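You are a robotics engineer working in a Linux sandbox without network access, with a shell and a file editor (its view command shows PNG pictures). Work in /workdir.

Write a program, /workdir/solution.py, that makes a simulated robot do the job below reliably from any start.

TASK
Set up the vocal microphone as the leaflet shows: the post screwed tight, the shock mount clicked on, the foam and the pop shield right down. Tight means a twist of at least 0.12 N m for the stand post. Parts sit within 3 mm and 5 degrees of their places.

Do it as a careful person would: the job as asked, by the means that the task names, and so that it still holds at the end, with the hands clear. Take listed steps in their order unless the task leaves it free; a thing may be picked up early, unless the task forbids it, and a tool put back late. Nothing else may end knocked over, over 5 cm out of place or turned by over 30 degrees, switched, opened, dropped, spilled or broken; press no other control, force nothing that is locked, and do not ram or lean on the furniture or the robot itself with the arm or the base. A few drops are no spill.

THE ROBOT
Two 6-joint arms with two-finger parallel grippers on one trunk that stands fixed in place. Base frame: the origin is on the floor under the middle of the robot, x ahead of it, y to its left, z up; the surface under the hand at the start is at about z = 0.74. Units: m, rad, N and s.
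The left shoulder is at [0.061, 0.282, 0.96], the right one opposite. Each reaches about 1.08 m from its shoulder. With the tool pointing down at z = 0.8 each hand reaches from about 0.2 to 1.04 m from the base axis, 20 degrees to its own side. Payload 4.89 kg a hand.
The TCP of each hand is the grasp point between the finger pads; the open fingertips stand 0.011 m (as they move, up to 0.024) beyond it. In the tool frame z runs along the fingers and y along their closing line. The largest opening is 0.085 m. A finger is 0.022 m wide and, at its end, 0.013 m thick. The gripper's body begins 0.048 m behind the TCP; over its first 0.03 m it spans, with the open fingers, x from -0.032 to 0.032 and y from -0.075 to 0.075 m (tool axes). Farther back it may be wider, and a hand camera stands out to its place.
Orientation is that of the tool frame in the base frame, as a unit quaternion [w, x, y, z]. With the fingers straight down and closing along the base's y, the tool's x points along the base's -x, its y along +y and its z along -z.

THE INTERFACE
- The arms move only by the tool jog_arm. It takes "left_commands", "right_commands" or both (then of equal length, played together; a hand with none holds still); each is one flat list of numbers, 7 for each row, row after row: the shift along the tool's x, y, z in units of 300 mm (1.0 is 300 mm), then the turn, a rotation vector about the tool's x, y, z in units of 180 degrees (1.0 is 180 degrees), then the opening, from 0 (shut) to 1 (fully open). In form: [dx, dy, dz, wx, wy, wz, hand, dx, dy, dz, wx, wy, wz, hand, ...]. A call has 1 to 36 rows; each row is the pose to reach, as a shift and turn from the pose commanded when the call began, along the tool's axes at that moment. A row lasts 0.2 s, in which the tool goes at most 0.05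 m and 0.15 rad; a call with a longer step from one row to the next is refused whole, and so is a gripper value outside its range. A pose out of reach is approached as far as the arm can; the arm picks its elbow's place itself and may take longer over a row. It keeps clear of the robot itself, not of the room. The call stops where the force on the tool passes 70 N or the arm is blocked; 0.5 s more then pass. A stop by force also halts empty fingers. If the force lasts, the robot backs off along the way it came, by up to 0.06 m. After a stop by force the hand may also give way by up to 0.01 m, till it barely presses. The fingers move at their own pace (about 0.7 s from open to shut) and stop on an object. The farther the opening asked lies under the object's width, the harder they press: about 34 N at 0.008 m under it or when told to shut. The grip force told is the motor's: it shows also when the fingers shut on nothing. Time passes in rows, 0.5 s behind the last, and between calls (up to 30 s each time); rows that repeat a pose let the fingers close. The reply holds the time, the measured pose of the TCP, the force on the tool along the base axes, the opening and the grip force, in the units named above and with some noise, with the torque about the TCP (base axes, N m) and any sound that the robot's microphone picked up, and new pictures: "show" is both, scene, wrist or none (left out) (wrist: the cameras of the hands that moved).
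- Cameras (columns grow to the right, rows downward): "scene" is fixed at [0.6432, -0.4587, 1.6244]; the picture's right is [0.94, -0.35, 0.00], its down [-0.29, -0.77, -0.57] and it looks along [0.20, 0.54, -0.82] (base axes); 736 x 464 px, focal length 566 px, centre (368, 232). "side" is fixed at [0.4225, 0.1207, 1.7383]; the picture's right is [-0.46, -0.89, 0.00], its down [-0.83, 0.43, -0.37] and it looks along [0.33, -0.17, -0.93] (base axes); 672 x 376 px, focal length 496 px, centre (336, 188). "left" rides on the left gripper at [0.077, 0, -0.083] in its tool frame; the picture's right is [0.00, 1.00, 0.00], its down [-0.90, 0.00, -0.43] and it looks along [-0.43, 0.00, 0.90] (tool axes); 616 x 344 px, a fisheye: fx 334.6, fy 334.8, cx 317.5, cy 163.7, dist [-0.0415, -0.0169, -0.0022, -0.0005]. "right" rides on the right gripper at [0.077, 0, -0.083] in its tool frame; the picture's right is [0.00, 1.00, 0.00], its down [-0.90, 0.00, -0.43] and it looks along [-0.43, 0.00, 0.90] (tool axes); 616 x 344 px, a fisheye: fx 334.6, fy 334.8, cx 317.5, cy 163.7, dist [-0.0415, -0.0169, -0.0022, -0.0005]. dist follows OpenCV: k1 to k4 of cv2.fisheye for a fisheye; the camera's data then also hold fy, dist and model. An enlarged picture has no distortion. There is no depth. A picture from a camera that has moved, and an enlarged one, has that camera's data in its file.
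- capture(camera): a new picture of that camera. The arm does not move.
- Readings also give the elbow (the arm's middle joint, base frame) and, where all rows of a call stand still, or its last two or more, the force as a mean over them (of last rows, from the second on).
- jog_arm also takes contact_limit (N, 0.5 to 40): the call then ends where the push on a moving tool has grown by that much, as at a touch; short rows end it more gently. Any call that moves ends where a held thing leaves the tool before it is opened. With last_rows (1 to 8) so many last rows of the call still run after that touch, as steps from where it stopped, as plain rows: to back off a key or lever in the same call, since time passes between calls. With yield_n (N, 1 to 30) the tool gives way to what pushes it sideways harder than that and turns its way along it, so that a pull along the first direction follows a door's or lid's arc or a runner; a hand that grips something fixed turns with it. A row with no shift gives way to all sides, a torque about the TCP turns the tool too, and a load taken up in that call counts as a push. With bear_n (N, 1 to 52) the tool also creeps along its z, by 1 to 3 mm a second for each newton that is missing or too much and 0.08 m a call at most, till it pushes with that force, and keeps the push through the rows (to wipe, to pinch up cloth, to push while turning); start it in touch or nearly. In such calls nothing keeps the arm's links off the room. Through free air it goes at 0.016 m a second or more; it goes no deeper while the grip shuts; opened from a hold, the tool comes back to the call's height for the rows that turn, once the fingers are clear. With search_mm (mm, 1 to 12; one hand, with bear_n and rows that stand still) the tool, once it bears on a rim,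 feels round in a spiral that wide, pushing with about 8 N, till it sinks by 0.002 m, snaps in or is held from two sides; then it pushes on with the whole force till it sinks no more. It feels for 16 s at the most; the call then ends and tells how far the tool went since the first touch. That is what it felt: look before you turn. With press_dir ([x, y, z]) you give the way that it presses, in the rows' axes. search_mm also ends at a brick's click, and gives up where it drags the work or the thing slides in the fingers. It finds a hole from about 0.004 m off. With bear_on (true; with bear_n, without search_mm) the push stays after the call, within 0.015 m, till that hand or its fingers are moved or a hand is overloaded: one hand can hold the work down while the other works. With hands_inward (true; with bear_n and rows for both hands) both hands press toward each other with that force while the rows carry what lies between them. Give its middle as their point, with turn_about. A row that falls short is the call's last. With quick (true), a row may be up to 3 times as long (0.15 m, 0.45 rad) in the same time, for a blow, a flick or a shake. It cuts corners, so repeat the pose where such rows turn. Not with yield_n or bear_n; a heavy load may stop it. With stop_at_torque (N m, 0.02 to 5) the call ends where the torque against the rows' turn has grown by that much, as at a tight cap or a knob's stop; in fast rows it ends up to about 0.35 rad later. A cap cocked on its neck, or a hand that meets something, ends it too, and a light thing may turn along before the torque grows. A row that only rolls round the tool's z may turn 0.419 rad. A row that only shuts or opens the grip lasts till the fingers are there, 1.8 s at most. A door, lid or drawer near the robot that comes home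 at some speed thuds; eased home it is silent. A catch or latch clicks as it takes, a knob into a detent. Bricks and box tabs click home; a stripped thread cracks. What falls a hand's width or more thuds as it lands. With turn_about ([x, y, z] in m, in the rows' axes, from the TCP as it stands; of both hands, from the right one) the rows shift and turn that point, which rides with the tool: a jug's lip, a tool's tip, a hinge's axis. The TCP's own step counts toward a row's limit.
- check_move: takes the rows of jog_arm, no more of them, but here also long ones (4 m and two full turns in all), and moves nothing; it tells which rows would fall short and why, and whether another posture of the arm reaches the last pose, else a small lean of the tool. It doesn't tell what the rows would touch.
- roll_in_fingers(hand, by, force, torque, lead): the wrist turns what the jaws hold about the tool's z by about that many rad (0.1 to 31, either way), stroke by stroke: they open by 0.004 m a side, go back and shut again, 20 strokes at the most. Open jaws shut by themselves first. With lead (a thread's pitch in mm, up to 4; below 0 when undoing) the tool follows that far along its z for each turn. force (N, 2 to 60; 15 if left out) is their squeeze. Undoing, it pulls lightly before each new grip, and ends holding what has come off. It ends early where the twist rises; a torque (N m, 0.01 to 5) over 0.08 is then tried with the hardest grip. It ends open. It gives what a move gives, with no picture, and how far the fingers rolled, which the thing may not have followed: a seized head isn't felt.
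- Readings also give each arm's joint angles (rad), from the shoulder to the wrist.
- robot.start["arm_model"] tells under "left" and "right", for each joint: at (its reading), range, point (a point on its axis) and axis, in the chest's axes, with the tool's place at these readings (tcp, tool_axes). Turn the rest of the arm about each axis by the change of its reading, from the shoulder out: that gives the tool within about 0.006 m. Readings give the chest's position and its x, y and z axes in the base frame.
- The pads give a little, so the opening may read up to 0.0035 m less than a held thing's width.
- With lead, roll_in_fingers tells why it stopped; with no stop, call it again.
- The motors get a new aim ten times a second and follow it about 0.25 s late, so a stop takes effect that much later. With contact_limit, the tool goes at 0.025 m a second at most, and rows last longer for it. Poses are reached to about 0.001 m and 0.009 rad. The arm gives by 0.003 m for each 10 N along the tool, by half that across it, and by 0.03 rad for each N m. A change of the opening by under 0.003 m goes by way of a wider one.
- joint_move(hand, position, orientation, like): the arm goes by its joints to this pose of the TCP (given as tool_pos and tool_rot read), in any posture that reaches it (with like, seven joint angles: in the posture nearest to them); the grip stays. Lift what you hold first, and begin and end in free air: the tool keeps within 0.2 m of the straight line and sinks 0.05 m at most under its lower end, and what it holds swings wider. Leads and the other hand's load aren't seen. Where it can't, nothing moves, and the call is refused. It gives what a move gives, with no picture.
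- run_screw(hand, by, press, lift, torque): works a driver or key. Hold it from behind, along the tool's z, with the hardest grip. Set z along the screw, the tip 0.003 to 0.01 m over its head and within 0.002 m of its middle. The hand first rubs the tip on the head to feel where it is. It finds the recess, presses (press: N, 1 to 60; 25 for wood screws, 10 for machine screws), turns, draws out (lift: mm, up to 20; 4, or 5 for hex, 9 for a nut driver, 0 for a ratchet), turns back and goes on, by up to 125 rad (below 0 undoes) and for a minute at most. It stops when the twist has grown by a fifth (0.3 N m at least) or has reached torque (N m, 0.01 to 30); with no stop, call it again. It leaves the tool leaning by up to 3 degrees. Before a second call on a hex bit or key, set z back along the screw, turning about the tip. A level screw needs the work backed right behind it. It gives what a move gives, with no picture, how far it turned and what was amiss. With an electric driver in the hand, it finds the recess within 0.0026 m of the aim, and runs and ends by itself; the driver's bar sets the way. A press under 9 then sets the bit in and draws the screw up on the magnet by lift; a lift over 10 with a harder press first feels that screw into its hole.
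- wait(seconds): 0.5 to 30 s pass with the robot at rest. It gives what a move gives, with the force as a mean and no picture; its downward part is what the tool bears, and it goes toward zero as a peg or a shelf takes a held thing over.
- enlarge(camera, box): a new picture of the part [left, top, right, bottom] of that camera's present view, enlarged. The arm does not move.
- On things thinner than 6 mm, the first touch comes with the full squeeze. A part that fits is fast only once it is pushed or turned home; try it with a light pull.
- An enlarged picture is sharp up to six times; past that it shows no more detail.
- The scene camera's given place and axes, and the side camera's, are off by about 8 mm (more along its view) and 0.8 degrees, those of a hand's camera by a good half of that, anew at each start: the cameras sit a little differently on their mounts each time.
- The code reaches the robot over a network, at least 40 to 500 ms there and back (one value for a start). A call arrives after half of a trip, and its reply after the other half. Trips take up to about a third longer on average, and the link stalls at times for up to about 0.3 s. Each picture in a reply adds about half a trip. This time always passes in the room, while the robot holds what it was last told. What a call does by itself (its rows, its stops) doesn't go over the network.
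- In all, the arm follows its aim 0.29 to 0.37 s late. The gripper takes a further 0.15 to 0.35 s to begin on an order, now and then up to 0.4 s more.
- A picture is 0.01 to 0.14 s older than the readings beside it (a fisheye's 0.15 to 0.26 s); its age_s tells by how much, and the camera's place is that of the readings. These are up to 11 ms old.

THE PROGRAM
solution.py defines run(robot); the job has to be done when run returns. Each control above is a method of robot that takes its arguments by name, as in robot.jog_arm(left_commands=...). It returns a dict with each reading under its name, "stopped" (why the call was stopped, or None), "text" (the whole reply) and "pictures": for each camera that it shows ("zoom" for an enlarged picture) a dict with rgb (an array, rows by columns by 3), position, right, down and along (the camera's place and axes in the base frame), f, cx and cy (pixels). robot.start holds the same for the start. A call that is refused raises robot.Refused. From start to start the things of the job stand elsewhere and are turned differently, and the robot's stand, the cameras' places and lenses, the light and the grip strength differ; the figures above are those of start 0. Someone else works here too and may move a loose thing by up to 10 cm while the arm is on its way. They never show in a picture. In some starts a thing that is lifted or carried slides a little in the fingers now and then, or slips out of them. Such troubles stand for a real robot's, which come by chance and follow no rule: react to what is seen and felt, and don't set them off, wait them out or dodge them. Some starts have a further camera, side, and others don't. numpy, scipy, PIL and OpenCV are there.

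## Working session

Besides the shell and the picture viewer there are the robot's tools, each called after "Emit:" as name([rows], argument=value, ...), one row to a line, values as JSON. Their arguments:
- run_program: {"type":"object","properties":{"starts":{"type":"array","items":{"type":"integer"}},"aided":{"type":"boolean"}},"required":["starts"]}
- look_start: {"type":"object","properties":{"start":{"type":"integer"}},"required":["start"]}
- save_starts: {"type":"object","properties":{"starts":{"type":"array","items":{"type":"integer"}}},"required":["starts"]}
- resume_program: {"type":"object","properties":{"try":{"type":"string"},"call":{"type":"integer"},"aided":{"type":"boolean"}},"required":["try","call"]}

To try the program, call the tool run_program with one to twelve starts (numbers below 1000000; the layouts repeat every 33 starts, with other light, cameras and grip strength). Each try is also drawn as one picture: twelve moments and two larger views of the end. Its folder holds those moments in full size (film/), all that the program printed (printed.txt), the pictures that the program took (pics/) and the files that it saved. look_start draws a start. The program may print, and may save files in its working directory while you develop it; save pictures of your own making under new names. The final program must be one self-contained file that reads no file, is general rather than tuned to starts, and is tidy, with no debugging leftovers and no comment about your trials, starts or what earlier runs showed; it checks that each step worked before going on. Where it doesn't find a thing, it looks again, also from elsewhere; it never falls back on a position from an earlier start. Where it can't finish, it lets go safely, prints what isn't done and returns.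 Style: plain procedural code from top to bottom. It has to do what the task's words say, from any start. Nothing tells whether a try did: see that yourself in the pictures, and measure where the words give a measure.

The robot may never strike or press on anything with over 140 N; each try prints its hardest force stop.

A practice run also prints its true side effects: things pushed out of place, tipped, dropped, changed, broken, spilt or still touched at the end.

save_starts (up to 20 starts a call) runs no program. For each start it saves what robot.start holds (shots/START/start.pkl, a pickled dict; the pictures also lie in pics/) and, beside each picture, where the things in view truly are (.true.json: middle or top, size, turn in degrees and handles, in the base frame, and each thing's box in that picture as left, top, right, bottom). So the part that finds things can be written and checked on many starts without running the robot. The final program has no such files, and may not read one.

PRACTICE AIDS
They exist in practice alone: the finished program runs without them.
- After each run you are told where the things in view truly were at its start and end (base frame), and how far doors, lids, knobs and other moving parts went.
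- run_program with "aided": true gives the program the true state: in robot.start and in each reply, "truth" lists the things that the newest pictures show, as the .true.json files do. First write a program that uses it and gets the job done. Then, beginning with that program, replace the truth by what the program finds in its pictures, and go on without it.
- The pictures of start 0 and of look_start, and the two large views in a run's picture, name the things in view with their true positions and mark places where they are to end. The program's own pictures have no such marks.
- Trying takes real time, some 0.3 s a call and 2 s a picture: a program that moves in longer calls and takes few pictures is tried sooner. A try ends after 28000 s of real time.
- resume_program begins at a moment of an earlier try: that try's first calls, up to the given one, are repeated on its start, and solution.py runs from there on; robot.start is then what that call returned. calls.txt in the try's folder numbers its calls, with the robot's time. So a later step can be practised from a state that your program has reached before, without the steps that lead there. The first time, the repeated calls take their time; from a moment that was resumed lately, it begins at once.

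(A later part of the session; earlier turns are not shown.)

```bash
cd /workdir && cat src/e_fit.py src/f_search.py src/g_clutter.py src/h_move.py
```

```text
# ---------------------------------------------------------------- fitting a shape to pictures

def share_of(fitting):
    return fitting[1]


def clear_edges(view, shape, others, spacing):
    """The shape's edge points and normals that lie in the picture with nothing in front."""
    eye = view.frame[:3, 3]
    middle = np.mean([to_world(piece.frame, piece.middle) for piece in shape], axis=0)
    if not in_picture(view, project(view, middle), -0.3 * view.focal):
        return np.zeros((0, 3)), np.zeros((0, 3))
    points, normals = visible_edges(shape, eye, spacing)
    clear = in_picture(view, project(view, points), 8)
    clear[clear] = ray_gap(view.blockers + others, points[clear], eye, 3 * MM) > 1.5 * MM
    return points[clear], normals[clear]


def edge_offsets(view, points, normals, reach):
    """How far along each normal the picture shows an edge, and how plain (0 to 1) that edge is."""
    sight = points - view.frame[:3, 3]
    pixel = norm(sight, axis=1).mean() / view.focal
    step = max(0.6 * pixel, reach / 12)
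    count = int(reach / step) + 5
    offsets = np.arange(-count, count + 1) * step
    aside = np.cross(normals, unit(sight)) * max(1.5 * pixel, 0.4 * MM)
    line = points[:, None] + normals[:, None] * offsets[:, None]
    strips = sample(view.tone, project(view, line + aside[:, None] * np.array([-1, 0, 1])[:, None, None, None]))
    slopes = norm(ndimage.gaussian_filter1d(strips.mean(0), 1.2, axis=1, order=1, mode='nearest'), axis=2)
    drift = ndimage.gaussian_filter1d(norm(strips[2] - strips[0], axis=2), 1.2, axis=1, mode='nearest')
    place, height = best_peaks(slopes, np.exp(-(offsets[1:-1] / reach) ** 2))
    drift = drift[np.arange(len(place)), np.round(place).astype(int)]
    return offsets[0] + place * step, height ** 2 / (height ** 2 + (0.25 * drift) ** 2 + 0.02 ** 2)


def fit(views, shape, pose, others, pivot, spread, reach):
    """Moves a shape until its edges lie on those of the pictures. It may stray from its first
    pose by about spread (three shifts, three turns) along the axes of the pivot frame.
    Returns the pose, the share of its edges that the pictures confirm, and their number."""
    x, start, spread = np.zeros(6), pose, np.array(spread)
    for rounds, stage in enumerate(np.geomspace(reach, 1.2 * MM, 7)):
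        if rounds % 3 == 0:
            edges = [(view, *clear_edges(view, placed(shape, pose), others, 3 * MM)) for view in views]
            edges = [(view, to_local(pose, p), n @ pose[:3, :3]) for view, p, n in edges if len(p) > 5]
        if not edges:
            return start, 0.0, 0
        rows, errors, weights, slack = [], [], [], []
        for view, points, normals in edges:
            points, normals = to_world(pose, points), normals @ pose[:3, :3].T
            error, weight = edge_offsets(view, points, normals, stage)
            normals = normals @ pivot[:3, :3]
            rows.append(np.c_[normals, np.cross(to_local(pivot, points), normals)])
            errors.append(error)
            weights.append(weight)
            slack.append(np.full(len(error), 0.5 * MM + 0.5 * norm(pose[:3, 3] - view.frame[:3, 3]) / view.focal))
        rows, errors, weights, slack = map(np.concatenate, (rows, errors, weights, slack))
        step = np.zeros(6)
        for scale in stage / np.array([1.5, 3, 3]):
            weighted = rows.T * weights / (1 + ((errors - rows @ step) / scale) ** 2) ** 2 / (1.5 * MM) ** 2
            step = np.linalg.solve(weighted @ rows + np.diag(spread ** -2), weighted @ errors - x / spread ** 2)
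        x = x + step
        pose = pivot @ motion(x[:3], x[3:]) @ inv(pivot) @ start
    return pose, np.mean(weights * (np.abs(errors - rows @ step) < slack)), len(errors)

# ---------------------------------------------------------------- searching for a part

FREE = [0.02, 0.02, 0.02, 0.3, 0.3, 0.3]
FLAT = [0.02, 0.02, 1e-5, 1e-5, 1e-5, 0.3]
# The share of a part's edges that the pictures must confirm to end the search, and to count as found.
SURE_SHARE, LEAST_SHARE = 0.6, 0.45


def add_search_maps(view):
    """Adds how well each pixel suits each kind of surface, and where edges of eight directions lie near."""
    tone, sharp = cv2.GaussianBlur(view.tone, (0, 0), 2), cv2.GaussianBlur(view.tone, (0, 0), 1)
    red, green, blue = cv2.split(tone - np.median(tone[::8, ::8], axis=(0, 1)) / 2)
    grey = tone.mean(2)
    light = grey - np.percentile(grey[::8, ::8], 75)
    neutral = np.clip((0.7 - np.ptp([red, green, blue], axis=0)) / 0.2, 0, 1)
    busy = cv2.morphologyEx(sharp.mean(2), cv2.MORPH_GRADIENT, np.ones((15, 15)))
    tints = dict(orange=np.clip((tone[..., 0] - tone[..., 1] - 0.35) / 0.2, 0, 1),
                 dark=np.clip((-light - 0.25) / 0.25, 0, 1) * neutral,
                 metal=np.clip((busy - 0.1) / 0.15, 0, 1) * np.clip((light + 1.1) / 0.3, 0, 1) * neutral)
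    view.tints = {name: np.uint8(255 * np.dstack([tint * view.mask, view.mask])) for name, tint in tints.items()}
    dx, dy = (np.array(cv2.split(cv2.Sobel(sharp, -1, *order, scale=1 / 8))) for order in ((1, 0), (0, 1)))
    xx, xy, yy = (dx * dx).sum(0), (dx * dy).sum(0), (dy * dy).sum(0)
    strengths = [np.uint8(127 * ((xx * c * c + 2 * xy * c * s + yy * s * s) / (xx + yy + 0.03 ** 2)) ** 3)
                 for c, s, _ in np.float32(level_directions(16)[:8])]
    view.edges = {}
    for radius in (2, 4):
        disc = cv2.getStructuringElement(cv2.MORPH_ELLIPSE, (2 * radius + 1, 2 * radius + 1))
        near = np.float32([cv2.dilate(strength, disc) for strength in strengths])
        view.edges[radius] = np.pad(np.int8((near - 0.6 * near.mean(0)) * view.mask), ((0, 0), (1, 1), (1, 1)))


def edge_way(right, down):
    """Which of the eight directions an edge with this normal in the picture has."""
    return np.round(np.arctan2(down, right) * (8 / np.pi)).astype(int) & 7


def outline_templates(piece, count):
    """A turned piece's edge points and normals as seen from every tenth degree off its axis."""
    templates = []
    for angle in np.clip(np.arange(19) * 10, 1, 179) * DEGREE:
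        eye = piece.middle + 0.4 * np.array([np.sin(angle), 0, np.cos(angle)])
        points, normals = visible_edges(placed([piece], inv(piece.frame)), eye, 2 * MM)
        pick = np.linspace(0, len(points) - 1, count).astype(int)
        templates.append(np.r_[points[pick], points[pick] + MM * normals[pick]] - piece.middle)
    return np.float32(templates)


def match(views, radius, templates, centres, axes):
    """Scores many guesses of a turned piece's centre and axis against the pictures' edges."""
    total, count, half = np.zeros(len(centres)), np.full(len(centres), 1.5), templates.shape[1] // 2
    for view in views:
        seen, edges = sample(view.mask, project(view, centres)) > 0.5, view.edges[radius]
        for chunk in np.array_split(np.flatnonzero(seen), len(centres) // 4000 + 1):
            centre, z = np.float32(to_local(view.frame, centres[chunk])), np.float32(axes[chunk] @ view.frame[:3, :3])
            y = unit(np.cross(centre, z))
            angle = np.arccos(np.clip(-(unit(centre) * z).sum(1), -1, 1))
            local = templates[np.round(angle / (10 * DEGREE)).astype(int)] @ np.stack([np.cross(y, z), y, z], 1)
            local += centre[:, None]
            u, v = (local[..., k] / local[..., 2] * np.float32(view.focal) for k in (0, 1))
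            way = edge_way(u[:, half:] - u[:, :half], v[:, half:] - v[:, :half])
            col = np.clip(u[:, :half] + np.float32(view.centre[0] + 1.5), 0, edges.shape[2] - 1).astype(int)
            row = np.clip(v[:, :half] + np.float32(view.centre[1] + 1.5), 0, edges.shape[1] - 1).astype(int)
            total[chunk] += edges[way, row, col].mean(1)
        count += seen
    return total / count


def guesses(cell, views, part, axes, gaps, others):
    """Centres and axes for a part's main piece at which the pictures show its colour,
    with its lowest point within the gaps above the ground."""
    piece = part.shape[0]
    radii, heights = (piece.outline - [0, part.tint_at]).T
    drops = -(np.outer(axes[:, 2], heights) - np.outer(np.sqrt(1 - axes[:, 2] ** 2), radii)).min(1)
    levels = np.arange(TABLE_TOP + drops.min() + gaps[0], BOARD_TOP + drops.max() + gaps[1] + 5 * MM, 5 * MM)
    spots = lattice(*(np.arange(a, b, 5 * MM) for a, b in zip(WORK_LOW, WORK_HIGH)), levels).reshape(-1, 3)
    sums = sum(sample(view.tints[part.tint], project(view, spots)) / np.float32(255) for view in views)
    votes = np.minimum(sums[:, 0] / (sums[:, 1] + 1), 0.75)
    spots, votes = spots[votes > 0.55], votes[votes > 0.55]
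    free = distance_to(others, spots) > 4 * MM
    spots, votes = spots[free], votes[free]
    gap = np.float32(spots[:, 2] - ground_at(cell, spots))[:, None] - np.float32(drops)
    pairs = np.flatnonzero((gap > gaps[0]) & (gap < gaps[1]))
    i, j = np.divmod(pairs[::len(pairs) // 1200000 + 1], len(axes))
    return spots[i] + axes[j] * (piece.middle[2] - part.tint_at), axes[j], votes[i]


def best_guesses(views, piece, centres, axes, votes):
    """The few best distinct guesses, each sharpened by a local search, as frames of the piece."""
    keep = np.argsort(-match(views, 4, outline_templates(piece, 14), centres, axes) * votes)[:15000]
    centres, axes, templates = centres[keep], axes[keep], outline_templates(piece, 48)
    scores = match(views, 4, templates, centres, axes) * votes[keep]
    least, rng, frames = 0.6 * max(scores.max(), 0), np.random.default_rng(0), []
    while len(frames) < 5 and scores.max() > least:
        centre, axis = centres[scores.argmax()], axes[scores.argmax()]
        scores[(norm(centres - centre, axis=1) < 0.015) & (axes @ axis > 0.85)] = 0
        for size in (1, 0.7, 0.4, 0.25):
            shifts, leans = rng.normal(size=(2, 300, 3)) * size * (np.arange(300) > 0)[:, None]
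            near, ways = centre + shifts * 2.5 * MM, unit(axis + leans * 0.08)
            local = match(views, 2, templates, near, ways)
            centre, axis = near[local.argmax()], ways[local.argmax()]
        frames.append((local.max(), along_axis(centre, axis) @ frame_of(-piece.middle)))
    frames.sort(key=lambda entry: -entry[0])
    return [frame for score, frame in frames[:3] if score > 0.75 * frames[0][0]]


def best_spin(views, part, frame):
    """The part's pose from that of its main piece: spun until its mark lies on the pictures' edges."""
    poses = np.array([frame @ spun(angle * DEGREE) @ inv(part.shape[0].frame) for angle in range(360)])
    marks = poses @ part.mark.frame @ frame_of(part.mark.middle)
    return poses[match(views, 2, outline_templates(part.mark, 48), marks[:, :3, 3], marks[:, :3, 2]).argmax()]


def scan(views, shape, pose, others, pivot, ranges, spread):
    """Fits a shape that may have shifted along the pivot frame's x and z and swung about its y,
    each within its range."""
    lever = norm(to_local(pivot, surface_points(placed(shape, pose))), axis=1).max()
    xs, zs, swings = (np.linspace(low, high, int((high - low) / step) + 1)
                      for (low, high), step in zip(ranges, (1.5 * MM, 1.5 * MM, 2 * MM / lever)))
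    shifts, scores = lattice(xs, [0], zs)[:, 0, :, None] @ pivot[:3, :3].T, np.zeros((len(swings), len(xs), len(zs)))
    for view in views:
        points, normals = clear_edges(view, placed(shape, pose), others, 4 * MM)
        ends, edges = to_local(pivot, np.array([points, points + MM * normals])), view.edges[2]
        for k, swing in enumerate(swings if len(points) > 5 else []):
            points, tips = to_world(pivot @ motion(turn=(0, swing, 0)), ends)
            way = edge_way(*(project(view, tips) - project(view, points)).T)
            pixels = np.clip(project(view, points + shifts) + 1.5, 0, np.array(edges.shape[:0:-1]) - 1).astype(int)
            scores[k] += edges[way, pixels[..., 1], pixels[..., 0]].mean(-1)
    peaks = np.argwhere(scores == ndimage.maximum_filter(scores, 3))
    best = fit(views, shape, pose, others, pivot, spread, 4 * MM)
    for k, i, j in peaks[np.argsort(-scores[tuple(peaks.T)])[:3]]:
        start = pivot @ motion((xs[i], 0, zs[j]), (0, swings[k], 0)) @ inv(pivot) @ pose
        found = fit(views, shape, start, others, pivot, spread, 3 * MM)
        if found[1] > best[1] + 0.02:
            best = found
    return best


def settle(cell, views, part, pose, others, reach):
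    """Fits a loose part; one that stands about upright on the ground is set quite upright."""
    others = others + placed([block((0, 0, -7), np.r_[2 * BOARD_HALF / MM, 10])], cell.board)
    pivot = pose @ frame_of(to_world(part.shape[0].frame, part.shape[0].middle))
    pose, share, count = fit(views, part.shape, pose, others, pivot, FREE, reach)
    foot, corners = np.r_[pose[:2, 3], ground_at(cell, pose[:3, 3])], corners_of(placed(part.shape, pose))
    sunk = ground_at(cell, corners).min() - corners[:, 2].min()
    if part is not SHIELD and tilt_of(pose) < 4 * DEGREE and abs(pose[2, 3] - foot[2]) < 3 * MM:
        pose = motion(foot, UP * np.arctan2(pose[1, 0], pose[0, 0]))
        pose, share, count = fit(views, part.shape, pose, others, pose, FLAT, 2 * MM)
    elif 0.5 * MM < sunk < 6 * MM:
        # Its shadow draws the fit of a lying part into the ground.
        pose = fit(views, part.shape, raised(pose, sunk), others, frame_of(pose[:3, 3]), FLAT, 2 * MM)[0]
    return pose, share * (sunk < 6 * MM), count


def search(cell, views, part, others):
    """Looks for a part all over the table: as it usually stands, lying, leaning, and on top of something."""
    piece, best, ways = part.shape[0], (None, 0.0, 0), directions(400)
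    usual = (level_directions(24), (0.138, 0.150)) if part is SHIELD else (UP[None], (-3 * MM, 3 * MM))
    lying, resting = (np.abs(ways[:, 2]) < 0.25) | (np.abs(ways[:, 2]) > 0.95), (-3 * MM, 6 * MM)
    for axes, gaps in (usual, (ways[lying], resting), (ways[~lying], resting), (ways[lying], (6 * MM, 0.06))):
        centres, axes, votes = guesses(cell, views, part, axes, gaps, others)
        for frame in best_guesses(views, piece, centres, axes, votes) if len(votes) else []:
            pose = frame @ inv(piece.frame)
            if part.mark:
                pose = best_spin(views, part, fit(views, [piece], pose, others, frame, FREE, 3 * MM)[0] @ piece.frame)
            best = max(best, settle(cell, views, part, pose, others, 3 * MM), key=share_of)
        if best[1] > SURE_SHARE:
            break
    return best

# ---------------------------------------------------------------- other things on the table

SYNTHESISER_HEIGHT, SHEET_HEIGHT = 0.066, 0.27


def triangulate_features(views):
    """Points at which at least three pictures show the same feature."""
    found = [crossings(views[k], views[m], *rays)[0] for (k, m), rays in match_features(views, 0.004).items()]
    points, sources = np.concatenate(found), np.repeat(np.arange(len(found)), list(map(len, found)))
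    return points[[len(set(sources[near])) >= 3 for near in cKDTree(points).query_ball_point(points, 3 * MM)]]


def thinned(points, spacing):
    return points[np.unique(np.round(points / spacing), axis=0, return_index=True)[1]]


def covered_table(cell, views):
    """Points on top of the things over patches where no picture shows the bare table."""
    step = 5 * MM
    front, back = cell.board[0, 3] - BOARD_HALF[0], cell.board[0, 3] + BOARD_HALF[0]
    plane = lattice(np.arange(front, 1.2, step), np.arange(-0.62, 0.62, step), [TABLE_TOP])[:, :, 0]
    beyond = (np.abs(to_local(cell.board, plane)[..., :2]) - BOARD_HALF).max(-1)
    bare, count = 0, 0
    for view in views:
        pixels = project(view, plane)
        seen, tone = sample(view.mask, pixels) > 0.99, sample(cv2.GaussianBlur(view.tone, (0, 0), 2), pixels)
        rim = seen & (beyond > 0.01) & (beyond < 0.06)
        if rim.sum() > 200:
            # Where the picture is burnt out, it says little.
            say = seen * np.where(sample(view.rgb, pixels).min(2) > 240, 0.05, 1)
            tone = tone - np.median(tone[rim], axis=0)
            bare = bare + say * ((np.ptp(tone, axis=2) < 0.16) & (np.abs(tone.mean(2)) < 0.45))
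            count = count + say
    by_part = np.any([distance_to(standing_shapes(cell), plane + UP * z) < 0.022 for z in (0.01, 0.04, 0.07)], axis=0)
    covered = ndimage.binary_closing((bare <= 0.2 * count) & (beyond > 0.01) & ~by_part, np.ones((2, 2)))
    covered = ndimage.binary_opening(covered, np.ones((7, 7)))
    # Beside the board stands the synthesiser; behind it stand sheets that lean back.
    behind = covered & (plane[..., 0] > back)
    heights = np.where(behind, np.minimum(2.2 * step * np.cumsum(behind, axis=0), SHEET_HEIGHT), SYNTHESISER_HEIGHT)
    return plane[covered] + np.outer(heights[covered], UP)


def find_clutter(cell, views):
    """Points that fill the things which are no parts of the job, and the board's edge."""
    points = thinned(triangulate_features(views), 8 * MM)
    height = points[:, 2] - ground_at(cell, points)
    keep = (height > 5 * MM) & (height < 0.3) & (distance_to(standing_shapes(cell), points) > 0.012)
    points, low = points[keep], height[keep] < 0.015
    bodies = points[~low][(cdist(points[~low], points[~low]) < 0.06).sum(1) >= 4]
    i, j = np.nonzero(cdist(bodies, bodies) < 0.1)
    tops = thinned(np.r_[np.linspace(bodies[i], bodies[j], 7).reshape(-1, 3), covered_table(cell, views)], 0.01)
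    columns = np.linspace(tops, tops * [1, 1, 0] + UP * TABLE_TOP, 15).reshape(-1, 3)
    corners = to_world(cell.board, np.c_[BOARD_HALF * [[1, 1], [1, -1], [-1, -1], [-1, 1]], np.zeros(4)])
    rim = np.linspace(corners, np.roll(corners, 1, 0), 60).reshape(-1, 3)
    return np.concatenate([points[low], tops, thinned(columns, 0.02), rim])

# ---------------------------------------------------------------- what stands where

def holder_of(cell, part):
    return next((hand for hand in SIDE if cell.held[hand] and cell.held[hand].part is part), None)


def standing_shapes(cell, leave_out=()):
    """The pieces of the parts that are in no hand, and the pop shield's holder."""
    return cell.fixtures + [piece for part in PARTS if part.name in cell.poses and part.name not in leave_out
                            for piece in placed(part.shape, cell.poses[part.name])]


def tool_of(cell, hand):
    w, x, y, z = cell.reading[f'{hand}_tool_rot']
    return frame_of(cell.offset[hand] + cell.reading[f'{hand}_tool_pos'], Rotation.from_quat([x, y, z, w]).as_matrix())


def aim_of(cell, hand):
    """Where the tool was last sent; it stands up to a millimetre and half a degree off that."""
    return frame_of(cell.offset[hand]) @ cell.aim[hand]


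def bare_hand(opening):
    return fingers(opening) + HOUSING + CAMERA_BOX


def hand_shape(cell, hand):
    """The gripper and what it holds, in the tool frame."""
    held = cell.held[hand]
    return bare_hand(cell.reading[f'{hand}_opening']) + (placed(held.part.shape, held.pose) if held else [])


def surroundings(cell, hand=None, leave_out=()):
    """What an arm has to keep off; the other arm counts only where the hand is named."""
    points, balls = [cell.clutter, surface_points(standing_shapes(cell, leave_out))], np.zeros((1, 3))
    if hand:
        tool = tool_of(cell, OTHER[hand])
        points.append(surface_points(placed(hand_shape(cell, OTHER[hand]), tool), 0.012))
        balls = arm_balls(arm_chain(OTHER[hand], joints_for(OTHER[hand], tool))[1])
    return SimpleNamespace(tree=cKDTree(np.concatenate(points)), balls=balls)


def clearance(cell, around, hand, tool, shape):
    """How far the arm, with this shape at its end, stays from the things around and from the ground."""
    joints = joints_for(hand, tool)
    if joint_margin(joints) < 0:
        return np.array([-1.0, -1.0])
    balls, pieces = arm_balls(arm_chain(hand, joints)[1]), placed(shape, tool)
    gaps = [around.tree.query(balls, distance_upper_bound=0.2)[0].min() - 0.07, cdist(balls, around.balls).min() - 0.14,
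            distance_to(pieces, around.balls).min() - 0.07, 0.05]
    for piece in pieces:
        near = around.tree.query_ball_point(to_world(piece.frame, piece.middle), norm(piece.half) + 0.05)
        if near:
            gaps.append(distance_to([piece], around.tree.data[near]).min())
    corners = corners_of(pieces)
    gaps.append(distance_to(KEEP_OUT, corners).min())
    return np.array([min(gaps), min((corners[:, 2] - ground_at(cell, corners)).min(), balls[:, 2].min() - 0.81)])


# ---------------------------------------------------------------- moving

def jog(cell, hand, tools, **options):
    """Plays tool poses as rows, and makes sure that the hand still holds what it held."""
    back = inv(aim_of(cell, hand))
    rows = [np.r_[(back @ tool)[:3, 3] / 0.3, turn_of(back @ tool) / np.pi, cell.opening[hand] / FULL_OPENING]
            for tool in tools]
    reply = cell.robot.jog_arm(**{f'{hand}_commands': np.concatenate(rows).tolist()}, **options)
    cell.reading.update(reply)
    error = inv(tools[-1]) @ tool_of(cell, hand)
    # A small miss is the arm's own coarseness; a larger one means that its aim lies elsewhere.
    shift, turn = (miss if norm(miss) > coarseness else miss / 4
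                   for miss, coarseness in ((error[:3, 3], 1.2 * MM), (turn_of(error), 0.009)))
    cell.aim[hand] = frame_of(-cell.offset[hand]) @ tools[-1] @ motion(shift, turn)
    for side, held in cell.held.items():
        if held and cell.reading[f'{side}_opening'] < held.width / 2:
            cell.held[side] = None
            raise Trouble(f'the {held.part.name} has slipped out of the fingers')
    return reply


def follow(cell, hand, tools, rest=2, **options):
    """Plays any number of tool poses; each call ends with some rows in which the arm comes to rest."""
    for first in range(0, len(tools), 34):
        rows = tools[first:first + 34]
        reply = jog(cell, hand, rows + rows[-1:] * rest, **options)
        if reply['stopped']:
            break
    return reply


def slide(cell, hand, goal, step=0.03, **options):
    """Moves the tool along a straight line."""
    start = aim_of(cell, hand)
    shift, turn = to_local(start, goal[:3, 3]), turn_of(inv(start) @ goal)
    count = int(max(norm(shift) / step, norm(turn) / 0.1)) + 1
    return follow(cell, hand, [start @ motion(shift * k / count, turn * k / count) for k in range(1, count + 1)],
                  **options)


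def approach(cell, hand, goal):
    """Slides slowly to a pose close to things, and stops at the first touch."""
    stopped = slide(cell, hand, goal, step=5 * MM, contact_limit=4)['stopped']
    print('   reach', ((tool_of(cell, hand) - goal)[:3, 3] / MM).round(1), (turn_of(inv(goal) @ tool_of(cell, hand)) / MM).round(0))  # dbg
    if not stopped and apart(tool_of(cell, hand), goal) > 1.2 * MM:
        stopped = slide(cell, hand, goal)['stopped']
        print('   reach2', ((tool_of(cell, hand) - goal)[:3, 3] / MM).round(1))  # dbg
    if stopped or apart(tool_of(cell, hand), goal) > 3 * MM:
        raise Trouble(f'the {hand} hand falls short of its goal: {stopped}')


def set_opening(cell, hand, opening):
    cell.opening[hand] = min(opening, FULL_OPENING)
    jog(cell, hand, [aim_of(cell, hand)] * 2)


def joint_path(hand, stops):
    """Tool poses, a row apart, on the way through some sets of joint angles."""
    tools = []
    for start, end in zip(stops, stops[1:]):
        probes = [arm_chain(hand, joints)[0] for joints in np.linspace(start, end, 9)]
        pace = max(max(apart(a, b) / 0.04, angle_between(a, b) / 0.125) for a, b in zip(probes, probes[1:]))
        tools += [arm_chain(hand, joints)[0] for joints in np.linspace(start, end, int(8 * pace) + 2)[1:]]
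    return tools


def parking_pose(hand):
    return motion((0.42, 0.48 * SIDE[hand], 1.15), (0, np.pi, 0))


def plan_path(cell, hand, goal):
    """A free way to the goal, or None: straight, over the top, by the parking pose or by a random detour."""
    around, shape, start = surroundings(cell, hand), hand_shape(cell, hand), tool_of(cell, hand)
    ends = [joints_for(hand, tool) for tool in (start, goal)]
    room = np.array([clearance(cell, around, hand, tool, shape).min() for tool in (start, goal)])

    def roomy(tool):
        # Less room is accepted only close to an end that has less itself.
        away = np.array([apart(end, tool) + 0.1 * angle_between(end, tool) for end in (start, goal)])
        return clearance(cell, around, hand, tool, shape).min() > min(0.03, *(room + away / 8 - 3 * MM))

    steps = [(0, 0), (0, 0.06), (0, 0.13), (0.08, 0.08), (0, 0.22), (0.1, 0.2)]
    overs = [[joints_for(hand, raised(backed(end, back), rise)) for end, (back, rise) in zip((start, goal), pair)]
             for pair in sorted(product(steps, repeat=2), key=np.sum)[1:]]
    detours = [[]] + overs + [[first, joints_for(hand, parking_pose(hand)), last] for first, last in overs]
    for size in np.linspace(0.1, 0.5, 120):
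        detours.append([end + (cell.rng.normal(size=6) * [0.7, 0.7, 1, 1, 1, 1.5] - [0, 0.7, 0, 0, 0, 0]) * size
                        for end in ends])
    for detour in detours:
        if all(joint_margin(joints) > 0 and roomy(arm_chain(hand, joints)[0]) for joints in detour):
            tools = joint_path(hand, [ends[0], *detour, ends[1]])
            if all(map(roomy, tools[2::4] + tools[::4] + tools[1::2])):
                return tools
    return None


def travel(cell, hand, goal, path=None):
    path = path or plan_path(cell, hand, goal)
    if path is None:
        raise Trouble(f'the {hand} arm has no free way')
    reply = follow(cell, hand, path)
    if reply['stopped'] or apart(tool_of(cell, hand), goal) > 0.015:
        raise Trouble(f'the {hand} arm did not arrive: {reply["stopped"]}')


def park(cell, hand):
    """Takes a hand out of the way; the other one goes first where it leaves no way free."""
    if apart(tool_of(cell, hand), parking_pose(hand)) > 0.02:
        path = plan_path(cell, hand, parking_pose(hand))
        if path is None:
            travel(cell, OTHER[hand], parking_pose(OTHER[hand]))
        travel(cell, hand, parking_pose(hand), path)
```

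```bash
cd /workdir && cat src/i_look.py src/j_grasp.py
```

```text
# ---------------------------------------------------------------- looking

# For the left hand: where the camera is, what it looks at, and its heading in degrees.
SURVEY = [((0.72, 0.00, 1.17), (0.86, 0.16), 60), ((0.62, 0.16, 1.17), (0.70, 0.16), 10),
          ((0.50, -0.04, 1.14), (0.78, 0.02), -20), ((0.50, 0.28, 1.14), (0.76, 0.08), -35),
          ((0.74, 0.36, 1.14), (0.76, 0.06), -90), ((0.76, 0.12, 1.18), (0.80, 0.08), -160)]
SURVEY_SHIFTS = [(0, 0), (0.06, 0.14), (-0.1, 0.07)]


def viewing_pose(eye, target, side):
    """The tool pose whose camera, on the given side of the hand, sees the target clear of the fingers."""
    along = unit(target - eye)
    y = unit(cross(along, side))
    z = np.cos(0.28) * along + np.sin(0.28) * cross(y, along)
    return frame_of(eye, np.array([cross(y, z), y, z]).T) @ frame_of(-CAMERA_AT)


def look(cell, hand, target, radius):
    """An enlarged picture, from where the hand is, of the space around a point."""
    lens, tool = cell.lens[hand], tool_of(cell, hand)
    local = to_local(tool @ lens.frame, target)
    middle = lens.centre + lens.focal * np.arccos(unit(local)[2]) * unit(local[:2])
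    half = np.clip(lens.focal * np.arctan(radius / norm(local)), 35, lens.size[1] / 2 - 2)
    middle = np.clip(middle, half + 1, lens.size - half - 1)
    reply = cell.robot.enlarge(camera=hand, box=np.r_[middle - half, middle + half].astype(int).tolist())
    blockers = [placed(fingers(cell.reading[f'{side}_opening']) + HOUSING + CAMERA_BOX * (side != hand),
                       tool_of(cell, side)) for side in SIDE]
    view = make_view(reply['pictures']['zoom'], hand, sum(blockers, []))
    correct(cell, view)
    add_search_maps(view)
    return view


def survey(cell, shift):
    """Pictures of the table from many sides, by each hand that is empty; the shift moves what they aim at."""
    views = []
    for hand in ('right', 'left'):
        if cell.held[hand]:
            continue
        park(cell, OTHER[hand])
        set_opening(cell, hand, FULL_OPENING)
        mirror = np.array([1, SIDE[hand], 1])
        for eye, target, heading in SURVEY:
            eye = (eye + np.array([0, shift[1], 0.02 * any(shift)])) * mirror + [0, 0.03, 0]
            target = np.r_[np.add(target, shift), BOARD_TOP] * mirror + [0, 0.03, 0]
            goal = viewing_pose(eye, target, -spun(heading * DEGREE)[:3, 0] * mirror)
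            path = plan_path(cell, hand, goal) if joint_margin(joints_for(hand, goal)) > 0.02 else None
            if path:
                travel(cell, hand, goal, path)
                views.append(look(cell, hand, target, 0.68 * norm(target - eye)))
        park(cell, hand)
    return views


def seat_of(cell, part):
    return cell.poses[part.on.name] @ part.seat


def move_stack(cell, pose):
    """Gives the base a new pose, and with it all that sits on it."""
    change = pose @ inv(cell.poses[BASE.name])
    for part in [BASE] + cell.fitted:
        cell.poses[part.name] = change @ cell.poses[part.name]


def fit_on_seat(cell, views, part):
    """The best fit of a part on or somewhat above its seat."""
    seat, lean = seat_of(cell, part), 0.08 * (part is SHIELD)
    return scan(views, part.shape, seat, standing_shapes(cell, [part.name]), seat,
                [(0, 0), (0, part.depth), (-lean, lean)], [1.5 * MM, 1.5 * MM, 5 * MM, 0.04, 0.04, 0.04])


def locate(cell, views, part, others, current):
    """A part's pose, or None. It is sought on its seat if its step is under way, where it last was, and all over."""
    found = (None, 0.0, 0)
    if part is current and part.on.name in cell.poses:
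        found = fit_on_seat(cell, views, part)
    if found[1] < SURE_SHARE and part.name in cell.poses:
        found = max(found, settle(cell, views, part, cell.poses[part.name], others, 4 * MM), key=share_of)
    if found[1] < SURE_SHARE:
        found = max(found, search(cell, views, part, others), key=share_of)
    pose, share, count = found
    print('DEBUG found', part.name, None if pose is None else (pose[:3, 3].round(4), round(tilt_of(pose) / DEGREE)), round(share, 2), count)
    return pose if share > LEAST_SHARE and count > 100 else None


def find_parts(cell, views, current):
    """Finds the base and the loose parts anew."""
    fitted = [part.name for part in cell.fitted]
    loose = [part for part in PARTS if part.name not in fitted and not holder_of(cell, part)]
    cell.missing = set()
    for number, part in enumerate(loose):
        others = standing_shapes(cell, [later.name for later in loose[number:]] + fitted * (part is BASE))
        pose = locate(cell, views, part, others, current)
        if pose is None:
            cell.missing.add(part.name)
        elif part is BASE and cell.fitted:
            move_stack(cell, pose)
        else:
            cell.poses[part.name] = pose


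def look_around(cell, current):
    """Surveys the table, again from elsewhere if need be, until the base and the current part are found."""
    views = []
    for shift in SURVEY_SHIFTS[cell.false_leads % 3:] + SURVEY_SHIFTS[:cell.false_leads % 3]:
        views = views[-12:] + survey(cell, shift)
        if not cell.calibrated:
            cell.calibrated = calibrate(cell, views)
            if not cell.calibrated:
                continue
        find_parts(cell, views, current)
        if not cell.mapped:
            if SHIELD.name in cell.poses and tilt_of(cell.poses[SHIELD.name]) < 8 * DEGREE:
                cell.fixtures = placed(SHIELD_HOLDER, cell.poses[SHIELD.name])
            cell.clutter, cell.mapped = find_clutter(cell, views), not cell.missing
        if not cell.missing & {BASE.name, current.name}:
            return
    raise Trouble(f'could not find the {" or the ".join(sorted(cell.missing)) or "board"}')


def watch(cell, hand, target, radius, across, rises=(0.25, 0.5, 0.75)):
    """Brings a hand's camera to a clear side view of the space around a point, if it can along a direction."""
    around, options = surroundings(cell, hand), []
    now = joints_for(hand, tool_of(cell, hand))
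    set_opening(cell, hand, FULL_OPENING)
    distances = radius * np.array([2.3, 3, 3.8])
    for way, rise, distance, side in product(level_directions(24), rises, distances, (UP, -UP)):
        eye = target + distance * (np.cos(rise) * way + np.sin(rise) * UP)
        tool = viewing_pose(eye, target, side)
        joints = joints_for(hand, tool)
        if joint_margin(joints) > 0.1:
            cost = 2 * rise + 4 * distance - 1.5 * abs(way @ across) + 0.08 * norm(joints - now)
            options.append((cost + 0.1 * cell.rng.random(), eye, tool))
    for _, eye, tool in sorted(options, key=lambda option: option[0]):
        sight = np.linspace(target, eye, 30)
        clear = around.tree.query(sight[norm((sight - target)[:, :2], axis=1) > 0.042])[0].min() > 0.011
        if clear and (clearance(cell, around, hand, tool, hand_shape(cell, hand)) > [0.035, 0.07]).all():
            path = plan_path(cell, hand, tool)
            if path:
                travel(cell, hand, tool, path)
                return
    raise Trouble(f'the {hand} hand finds no place to watch from')

# ---------------------------------------------------------------- picking a part up

RELEASE_ROOM, APPROACH, HOVER = 0.011, 0.07, 0.035


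def pick_openings(width):
    """The wide and the narrow opening with which to reach for a part."""
    return width + min(0.02, 1.5 * width), width + 8 * MM


def spins_of(part):
    """Turns about its axis that leave a part as it is."""
    return [spun(angle * DEGREE) for angle in range(0, 360, 180 if part is SHIELD else 15)]


def cheapest(cell, around, hand, choices, shape):
    """Of several series of tool poses, the least cramped one's cost and number."""
    ranked = []
    for number, tools in enumerate(choices):
        joints = [joints_for(hand, tool) for tool in tools]
        margin = min(map(joint_margin, joints))
        if margin > 0.03:
            yaw, roll = joints[0][4:]
            ranked.append((2 * np.exp(-margin / 0.15) + 0.1 * abs(roll) + 0.3 * abs(yaw - np.pi / 2), number))
    best = (np.inf, None)
    for cost, number in sorted(ranked):
        if cost > best[0]:
            break
        gaps = np.ones(2)
        for tool in choices[number]:
            gaps = np.minimum(gaps, clearance(cell, around, hand, tool, shape))
            if gaps.min() < 2 * MM:
                break
        else:
            best = min(best, (cost + np.exp(-gaps / [0.012, 0.004]) @ [6, 2], number))
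    return best


def best_placing(cell, around, hand, places, rise, grasp, width):
    """Of several poses for a part held by this grasp, the cost of the best one and that pose."""
    choices = [(tool, raised(tool, rise), backed(tool, APPROACH)) for tool in np.array(places) @ grasp]
    cost, number = cheapest(cell, around, hand, choices, bare_hand(width + RELEASE_ROOM))
    return cost, None if number is None else places[number]


def touches(shape, grasp, width):
    return distance_to(shape, to_world(grasp, surface_points(bare_hand(width + 2 * MM), 4 * MM))).min() < 0


def around_seat(cell, part):
    return surroundings(cell, leave_out=[part.name] + [part.on.name] * (part.on is not BASE))


def best_seating(cell, around, hand, part, grasp, width):
    if part.on is not BASE and touches(placed(part.on.shape, inv(part.seat)), grasp, width):
        return np.inf, None
    places = [seat_of(cell, part) @ spin for spin in spins_of(part)]
    return best_placing(cell, around, hand, places, part.depth + HOVER, grasp, width)


def grasps_for(part):
    """Tool poses in a part's frame, with their costs and widths."""
    grasps = []
    for way in part.grips:
        for pitch, stand_off in product(np.union1d(way.pitches, -way.pitches), way.stand_offs):
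            tool = backed(spun(way.facing) @ motion(UP * way.height, (0, np.pi + pitch, 0)), stand_off)
            if not touches(part.shape, tool, way.width):
                grasps.append((way.cost + abs(pitch) + 60 * (stand_off - way.stand_offs[0]), tool, way.width))
    return grasps


def choose_grasp(cell, part):
    """The hand, the spin, the grasp, its width and the opening that suit both the picking and the placing best.
    A grasp from which the part has to be handed over comes last."""
    pose, spins, best = cell.poses[part.name], spins_of(part), (np.inf, None)
    here, there = surroundings(cell, leave_out=[part.name]), around_seat(cell, part)
    options = [(cost + 5 * narrow + cell.doubt * cell.rng.random(), hand, grasp, width, opening)
               for cost, grasp, width in grasps_for(part) for hand in SIDE
               for narrow, opening in enumerate(pick_openings(width))]
    for cost, hand, grasp, width, opening in sorted(options, key=lambda option: option[0]):
        if cost > best[0]:
            break
        choices = [(tool, backed(tool, APPROACH / 2), backed(tool, APPROACH), raised(tool, 0.06))
                   for tool in (pose @ spin @ grasp for spin in spins)]
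        picking, number = cheapest(cell, here, hand, choices, bare_hand(opening) + fingers(width))
        if cost + picking < best[0]:
            total = cost + picking + min(best_seating(cell, there, hand, part, grasp, width)[0], 15)
            best = min(best, (total, (hand, spins[number], grasp, width, opening)), key=lambda entry: entry[0])
    if best[1] is None:
        raise Trouble(f'no hand can get at the {part.name}')
    print('DEBUG grasp', part.name, best[1][0], 'cost', round(best[0], 2), 'pitch', round(180 - tilt_of(best[1][2]) / DEGREE), (best[1][2][:3, 3] / MM).round(), round(best[1][4] / MM))
    return best[1]


def examine(cell, part):
    """Looks closely, from three sides, at a part that does not stand upright, and refines its pose."""
    corners = corners_of(placed(part.shape, cell.poses[part.name]))
    middle, radius = (corners.min(0) + corners.max(0)) / 2, norm(np.ptp(corners, axis=0)) / 2 + 0.02
    hand, views = 'left' if middle[1] > 0 else 'right', []
    park(cell, OTHER[hand])
    for across in level_directions(6)[:3]:
        watch(cell, hand, middle, max(radius, 0.1), across, rises=(0.8, 1.0, 1.2))
        views.append(look(cell, hand, middle, radius))
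    pose, share, _ = settle(cell, views, part, cell.poses[part.name], standing_shapes(cell, [part.name]), 5 * MM)
    print('DEBUG examined', part.name, pose[:3, 3].round(4), round(tilt_of(pose) / DEGREE), round(share, 2), _)
    if share < 0.5:
        cell.false_leads += 1
        raise Trouble(f'the {part.name} is not where it seemed to be')
    cell.poses[part.name] = pose


def check_loose(cell, hand, part, target):
    """Looks at a loose part from just before it, and refines its pose."""
    pose = cell.poses[part.name]
    lean = 1e-5 if tilt_of(pose) < 1e-3 else 0.02
    pose, share, _ = fit([look(cell, hand, target, 0.09)], part.shape, pose, standing_shapes(cell, [part.name]),
                         frame_of(target), [4 * MM, 4 * MM, lean / 40, lean, lean, 4 * lean], 5 * MM)
    print('DEBUG close', part.name, ((pose - cell.poses[part.name])[:3, 3] / MM).round(1), round(share, 2), _)
    if share < 0.35:
        raise Trouble(f'the {part.name} is no longer where it was')
    cell.poses[part.name] = pose


def grip_part(cell, hand, part, pose, grasp, width, origin):
    """Reaches for a part that has this pose, and closes the fingers on it."""
    approach(cell, hand, pose @ grasp)
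    set_opening(cell, hand, 0)
    if not -min(5 * MM, width / 2) < cell.reading[f'{hand}_opening'] - width < 2.5 * MM:
        raise Trouble(f'the fingers did not close well on the {part.name}')
    cell.held[hand] = SimpleNamespace(part=part, pose=inv(grasp), width=width, origin=origin)


def pick_up(cell, part):
    if tilt_of(cell.poses[part.name]) > 8 * DEGREE:
        examine(cell, part)
    if part is not SHIELD:
        pose = cell.poses[part.name]
        cell.poses[part.name] = along_axis(pose[:3, 3], pose[:3, 2])
    hand, spin, grasp, width, opening = choose_grasp(cell, part)
    goal = cell.poses[part.name] @ spin @ grasp
    park(cell, OTHER[hand])
    set_opening(cell, hand, opening)
    travel(cell, hand, backed(goal, APPROACH))
    check_loose(cell, hand, part, backed(goal, -0.02)[:3, 3])
    pose = cell.poses[part.name] @ spin
    grip_part(cell, hand, part, pose, grasp, width, pose)
    del cell.poses[part.name]
    slide(cell, hand, raised(pose @ grasp, 0.06), step=0.015)
    return hand


def measure_held(cell, hand, views):
    """Refines the pose of a part in the fingers, in which it may have slid and swung."""
    held, tool = cell.held[hand], tool_of(cell, hand)
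    shape, others, spread = held.part.shape, standing_shapes(cell), [3 * MM, 0.7 * MM, 4 * MM, 0.012, 0.06, 0.015]
    fits = [scan(views, shape, tool @ held.pose, others, tool, [(-0.022, 0.022), (-0.015, 0.03), (-0.35, 0.35)], spread)]
    # Held by its narrow ring, the shield can also hang a little toward either finger.
    for lean in (-0.015, 0.015) if held.part is SHIELD else ():
        start = tool @ motion(turn=(lean, 0, 0)) @ inv(tool) @ fits[0][0]
        fits.append(fit(views, shape, start, others, tool, spread, 3 * MM))
    pose, share, _ = max(fits, key=share_of)
    print('held', ((pose - tool @ held.pose)[:3, 3] / MM).round(1), round(share, 2), _, end=' ')  # dbg
    if share < 0.4:
        raise Trouble(f'the {held.part.name} is not seen well in the fingers')
    held.pose = inv(tool) @ pose


def let_go(cell, hand):
    """Opens the fingers, at first so little that they still steady the part, and draws the hand back."""
    held, tool = cell.held[hand], tool_of(cell, hand)
    width = held.width if held else cell.reading[f'{hand}_opening']
    if held:
        cell.poses[held.part.name], cell.held[hand] = tool @ held.pose, None
        set_opening(cell, hand, width + 3 * MM)
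    set_opening(cell, hand, width + RELEASE_ROOM)
    slide(cell, hand, backed(tool, APPROACH), step=0.015)


def resting_places(cell, around, part):
    """Poses for a part on the freest spots of the board: upright, and lying with the top toward the robot."""
    piece = part.shape[0]
    spots = to_world(cell.board, lattice(*[np.linspace(-0.12, 0.12, 13)] * 2, [0]).reshape(-1, 3))
    spots = spots[np.argsort(-around.tree.query(spots + UP * 0.02)[0])[:8:2]]
    upright = [frame_of(spot) for spot in spots]
    lying = [along_axis(spot + UP * piece.half[0], way) @ frame_of(-piece.middle)
             for spot in spots for way in level_directions(8) if way[0] < 0.1]
    return [[pose @ spin for pose in poses for spin in spins_of(part)
             if around.tree.query(to_world(pose, corners_of([piece])))[0].min() > 0.012] for poses in (upright, lying)]


def set_down(cell, hand):
    """Sets what the hand holds down on a free spot of the board, or else where it was taken from."""
    held, around = cell.held[hand], surroundings(cell)
    place = held.origin
    for places in resting_places(cell, around, held.part)[::-1] if held.part is not SHIELD else []:
        best = best_placing(cell, around, hand, places, 0.06, inv(held.pose), held.width)[1] if places else None
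        place = place if best is None else best
    goal = place @ inv(held.pose)
    park(cell, OTHER[hand])
    travel(cell, hand, raised(goal, 0.06))
    slide(cell, hand, raised(goal, -5 * MM), step=3 * MM, contact_limit=3)
    let_go(cell, hand)


# ---------------------------------------------------------------- passing a part to the other hand

MEETING_POINT = np.array([0.6, 0.0, 1.12])


def meeting_pose(cell, around, tools, shapes):
    """The best pose in the air for a part on which both hands have their tool poses and shapes; None if there is none."""
    ranked = []
    for axes in Rotation.random(400, cell.rng).as_matrix():
        pose = frame_of(MEETING_POINT, axes) @ frame_of(-sum(tools.values())[:3, 3] / 2)
        margin = min(joint_margin(joints_for(hand, backed(pose @ tools[hand], back)))
                     for hand in SIDE for back in (0, APPROACH))
        if margin > 0.1:
            spread = sum(SIDE[hand] * -(pose @ tools[hand])[1, 2] for hand in SIDE)
            ranked.append((min(margin, 0.4) + 0.3 * spread, pose))
    for _, pose in sorted(ranked, key=lambda entry: -entry[0])[:20]:
        balls = [arm_balls(arm_chain(hand, joints_for(hand, pose @ tools[hand]))[1]) for hand in SIDE]
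        if cdist(*balls).min() > 0.2 and all(clearance(cell, around, hand, backed(pose @ tools[hand], back),
                                                       shapes[hand]).min() > 0.03
                                             for hand in SIDE for back in (0, APPROACH)):
            return pose
    return None


def choose_handover(cell, hand):
    """The other hand's spin, grasp and width with which it can take the held part and put it on,
    and the part's pose in the air for that. None if there is no such grasp."""
    held, taker = cell.held[hand], OTHER[hand]
    part, there, around = held.part, around_seat(cell, held.part), surroundings(cell)
    giving = [piece for back in (0, APPROACH / 2) for opening in (held.width, held.width + RELEASE_ROOM)
              for piece in placed(bare_hand(opening), backed(inv(held.pose), back))]
    options = [(cost + best_seating(cell, there, taker, part, grasp, width)[0], grasp, width)
               for cost, grasp, width in grasps_for(part)]
    for cost, grasp, width in sorted(options, key=lambda option: option[0]):
        shape = bare_hand(pick_openings(width)[0]) + fingers(width)
        points = surface_points(shape, 6 * MM)
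        gaps = [(min(distance_to(giving, to_world(backed(spin @ grasp, back), points)).min()
                     for back in (0, APPROACH / 2)), spin) for spin in spins_of(part) if cost < np.inf]
        for gap, spin in sorted(gaps, key=lambda entry: -entry[0])[:2]:
            tools, shapes = {hand: inv(held.pose), taker: spin @ grasp}, {hand: hand_shape(cell, hand), taker: shape}
            pose = meeting_pose(cell, around, tools, shapes) if gap > 5 * MM else None
            if pose is not None:
                print('DEBUG handover', taker, round(cost, 1), 'pitch', round(180 - tilt_of(grasp) / DEGREE), (grasp[:3, 3] / MM).round(), 'gap', round(gap / MM))
                return spin, grasp, width, pose
    return None


def hand_over(cell, hand, spin, grasp, width, pose):
    """Passes the held part to the other hand in the air."""
    held, taker = cell.held[hand], OTHER[hand]
    park(cell, taker)
    travel(cell, hand, pose @ inv(held.pose))
    set_opening(cell, taker, pick_openings(width)[0])
    travel(cell, taker, backed(pose @ spin @ grasp, APPROACH))
    measure_held(cell, hand, [look(cell, side, MEETING_POINT, 0.11) for side in SIDE])
    print('DEBUG measured')
    grip_part(cell, taker, held.part, tool_of(cell, hand) @ held.pose @ spin, grasp, width, held.origin @ spin)
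    cell.held[hand] = None
    let_go(cell, hand)
```

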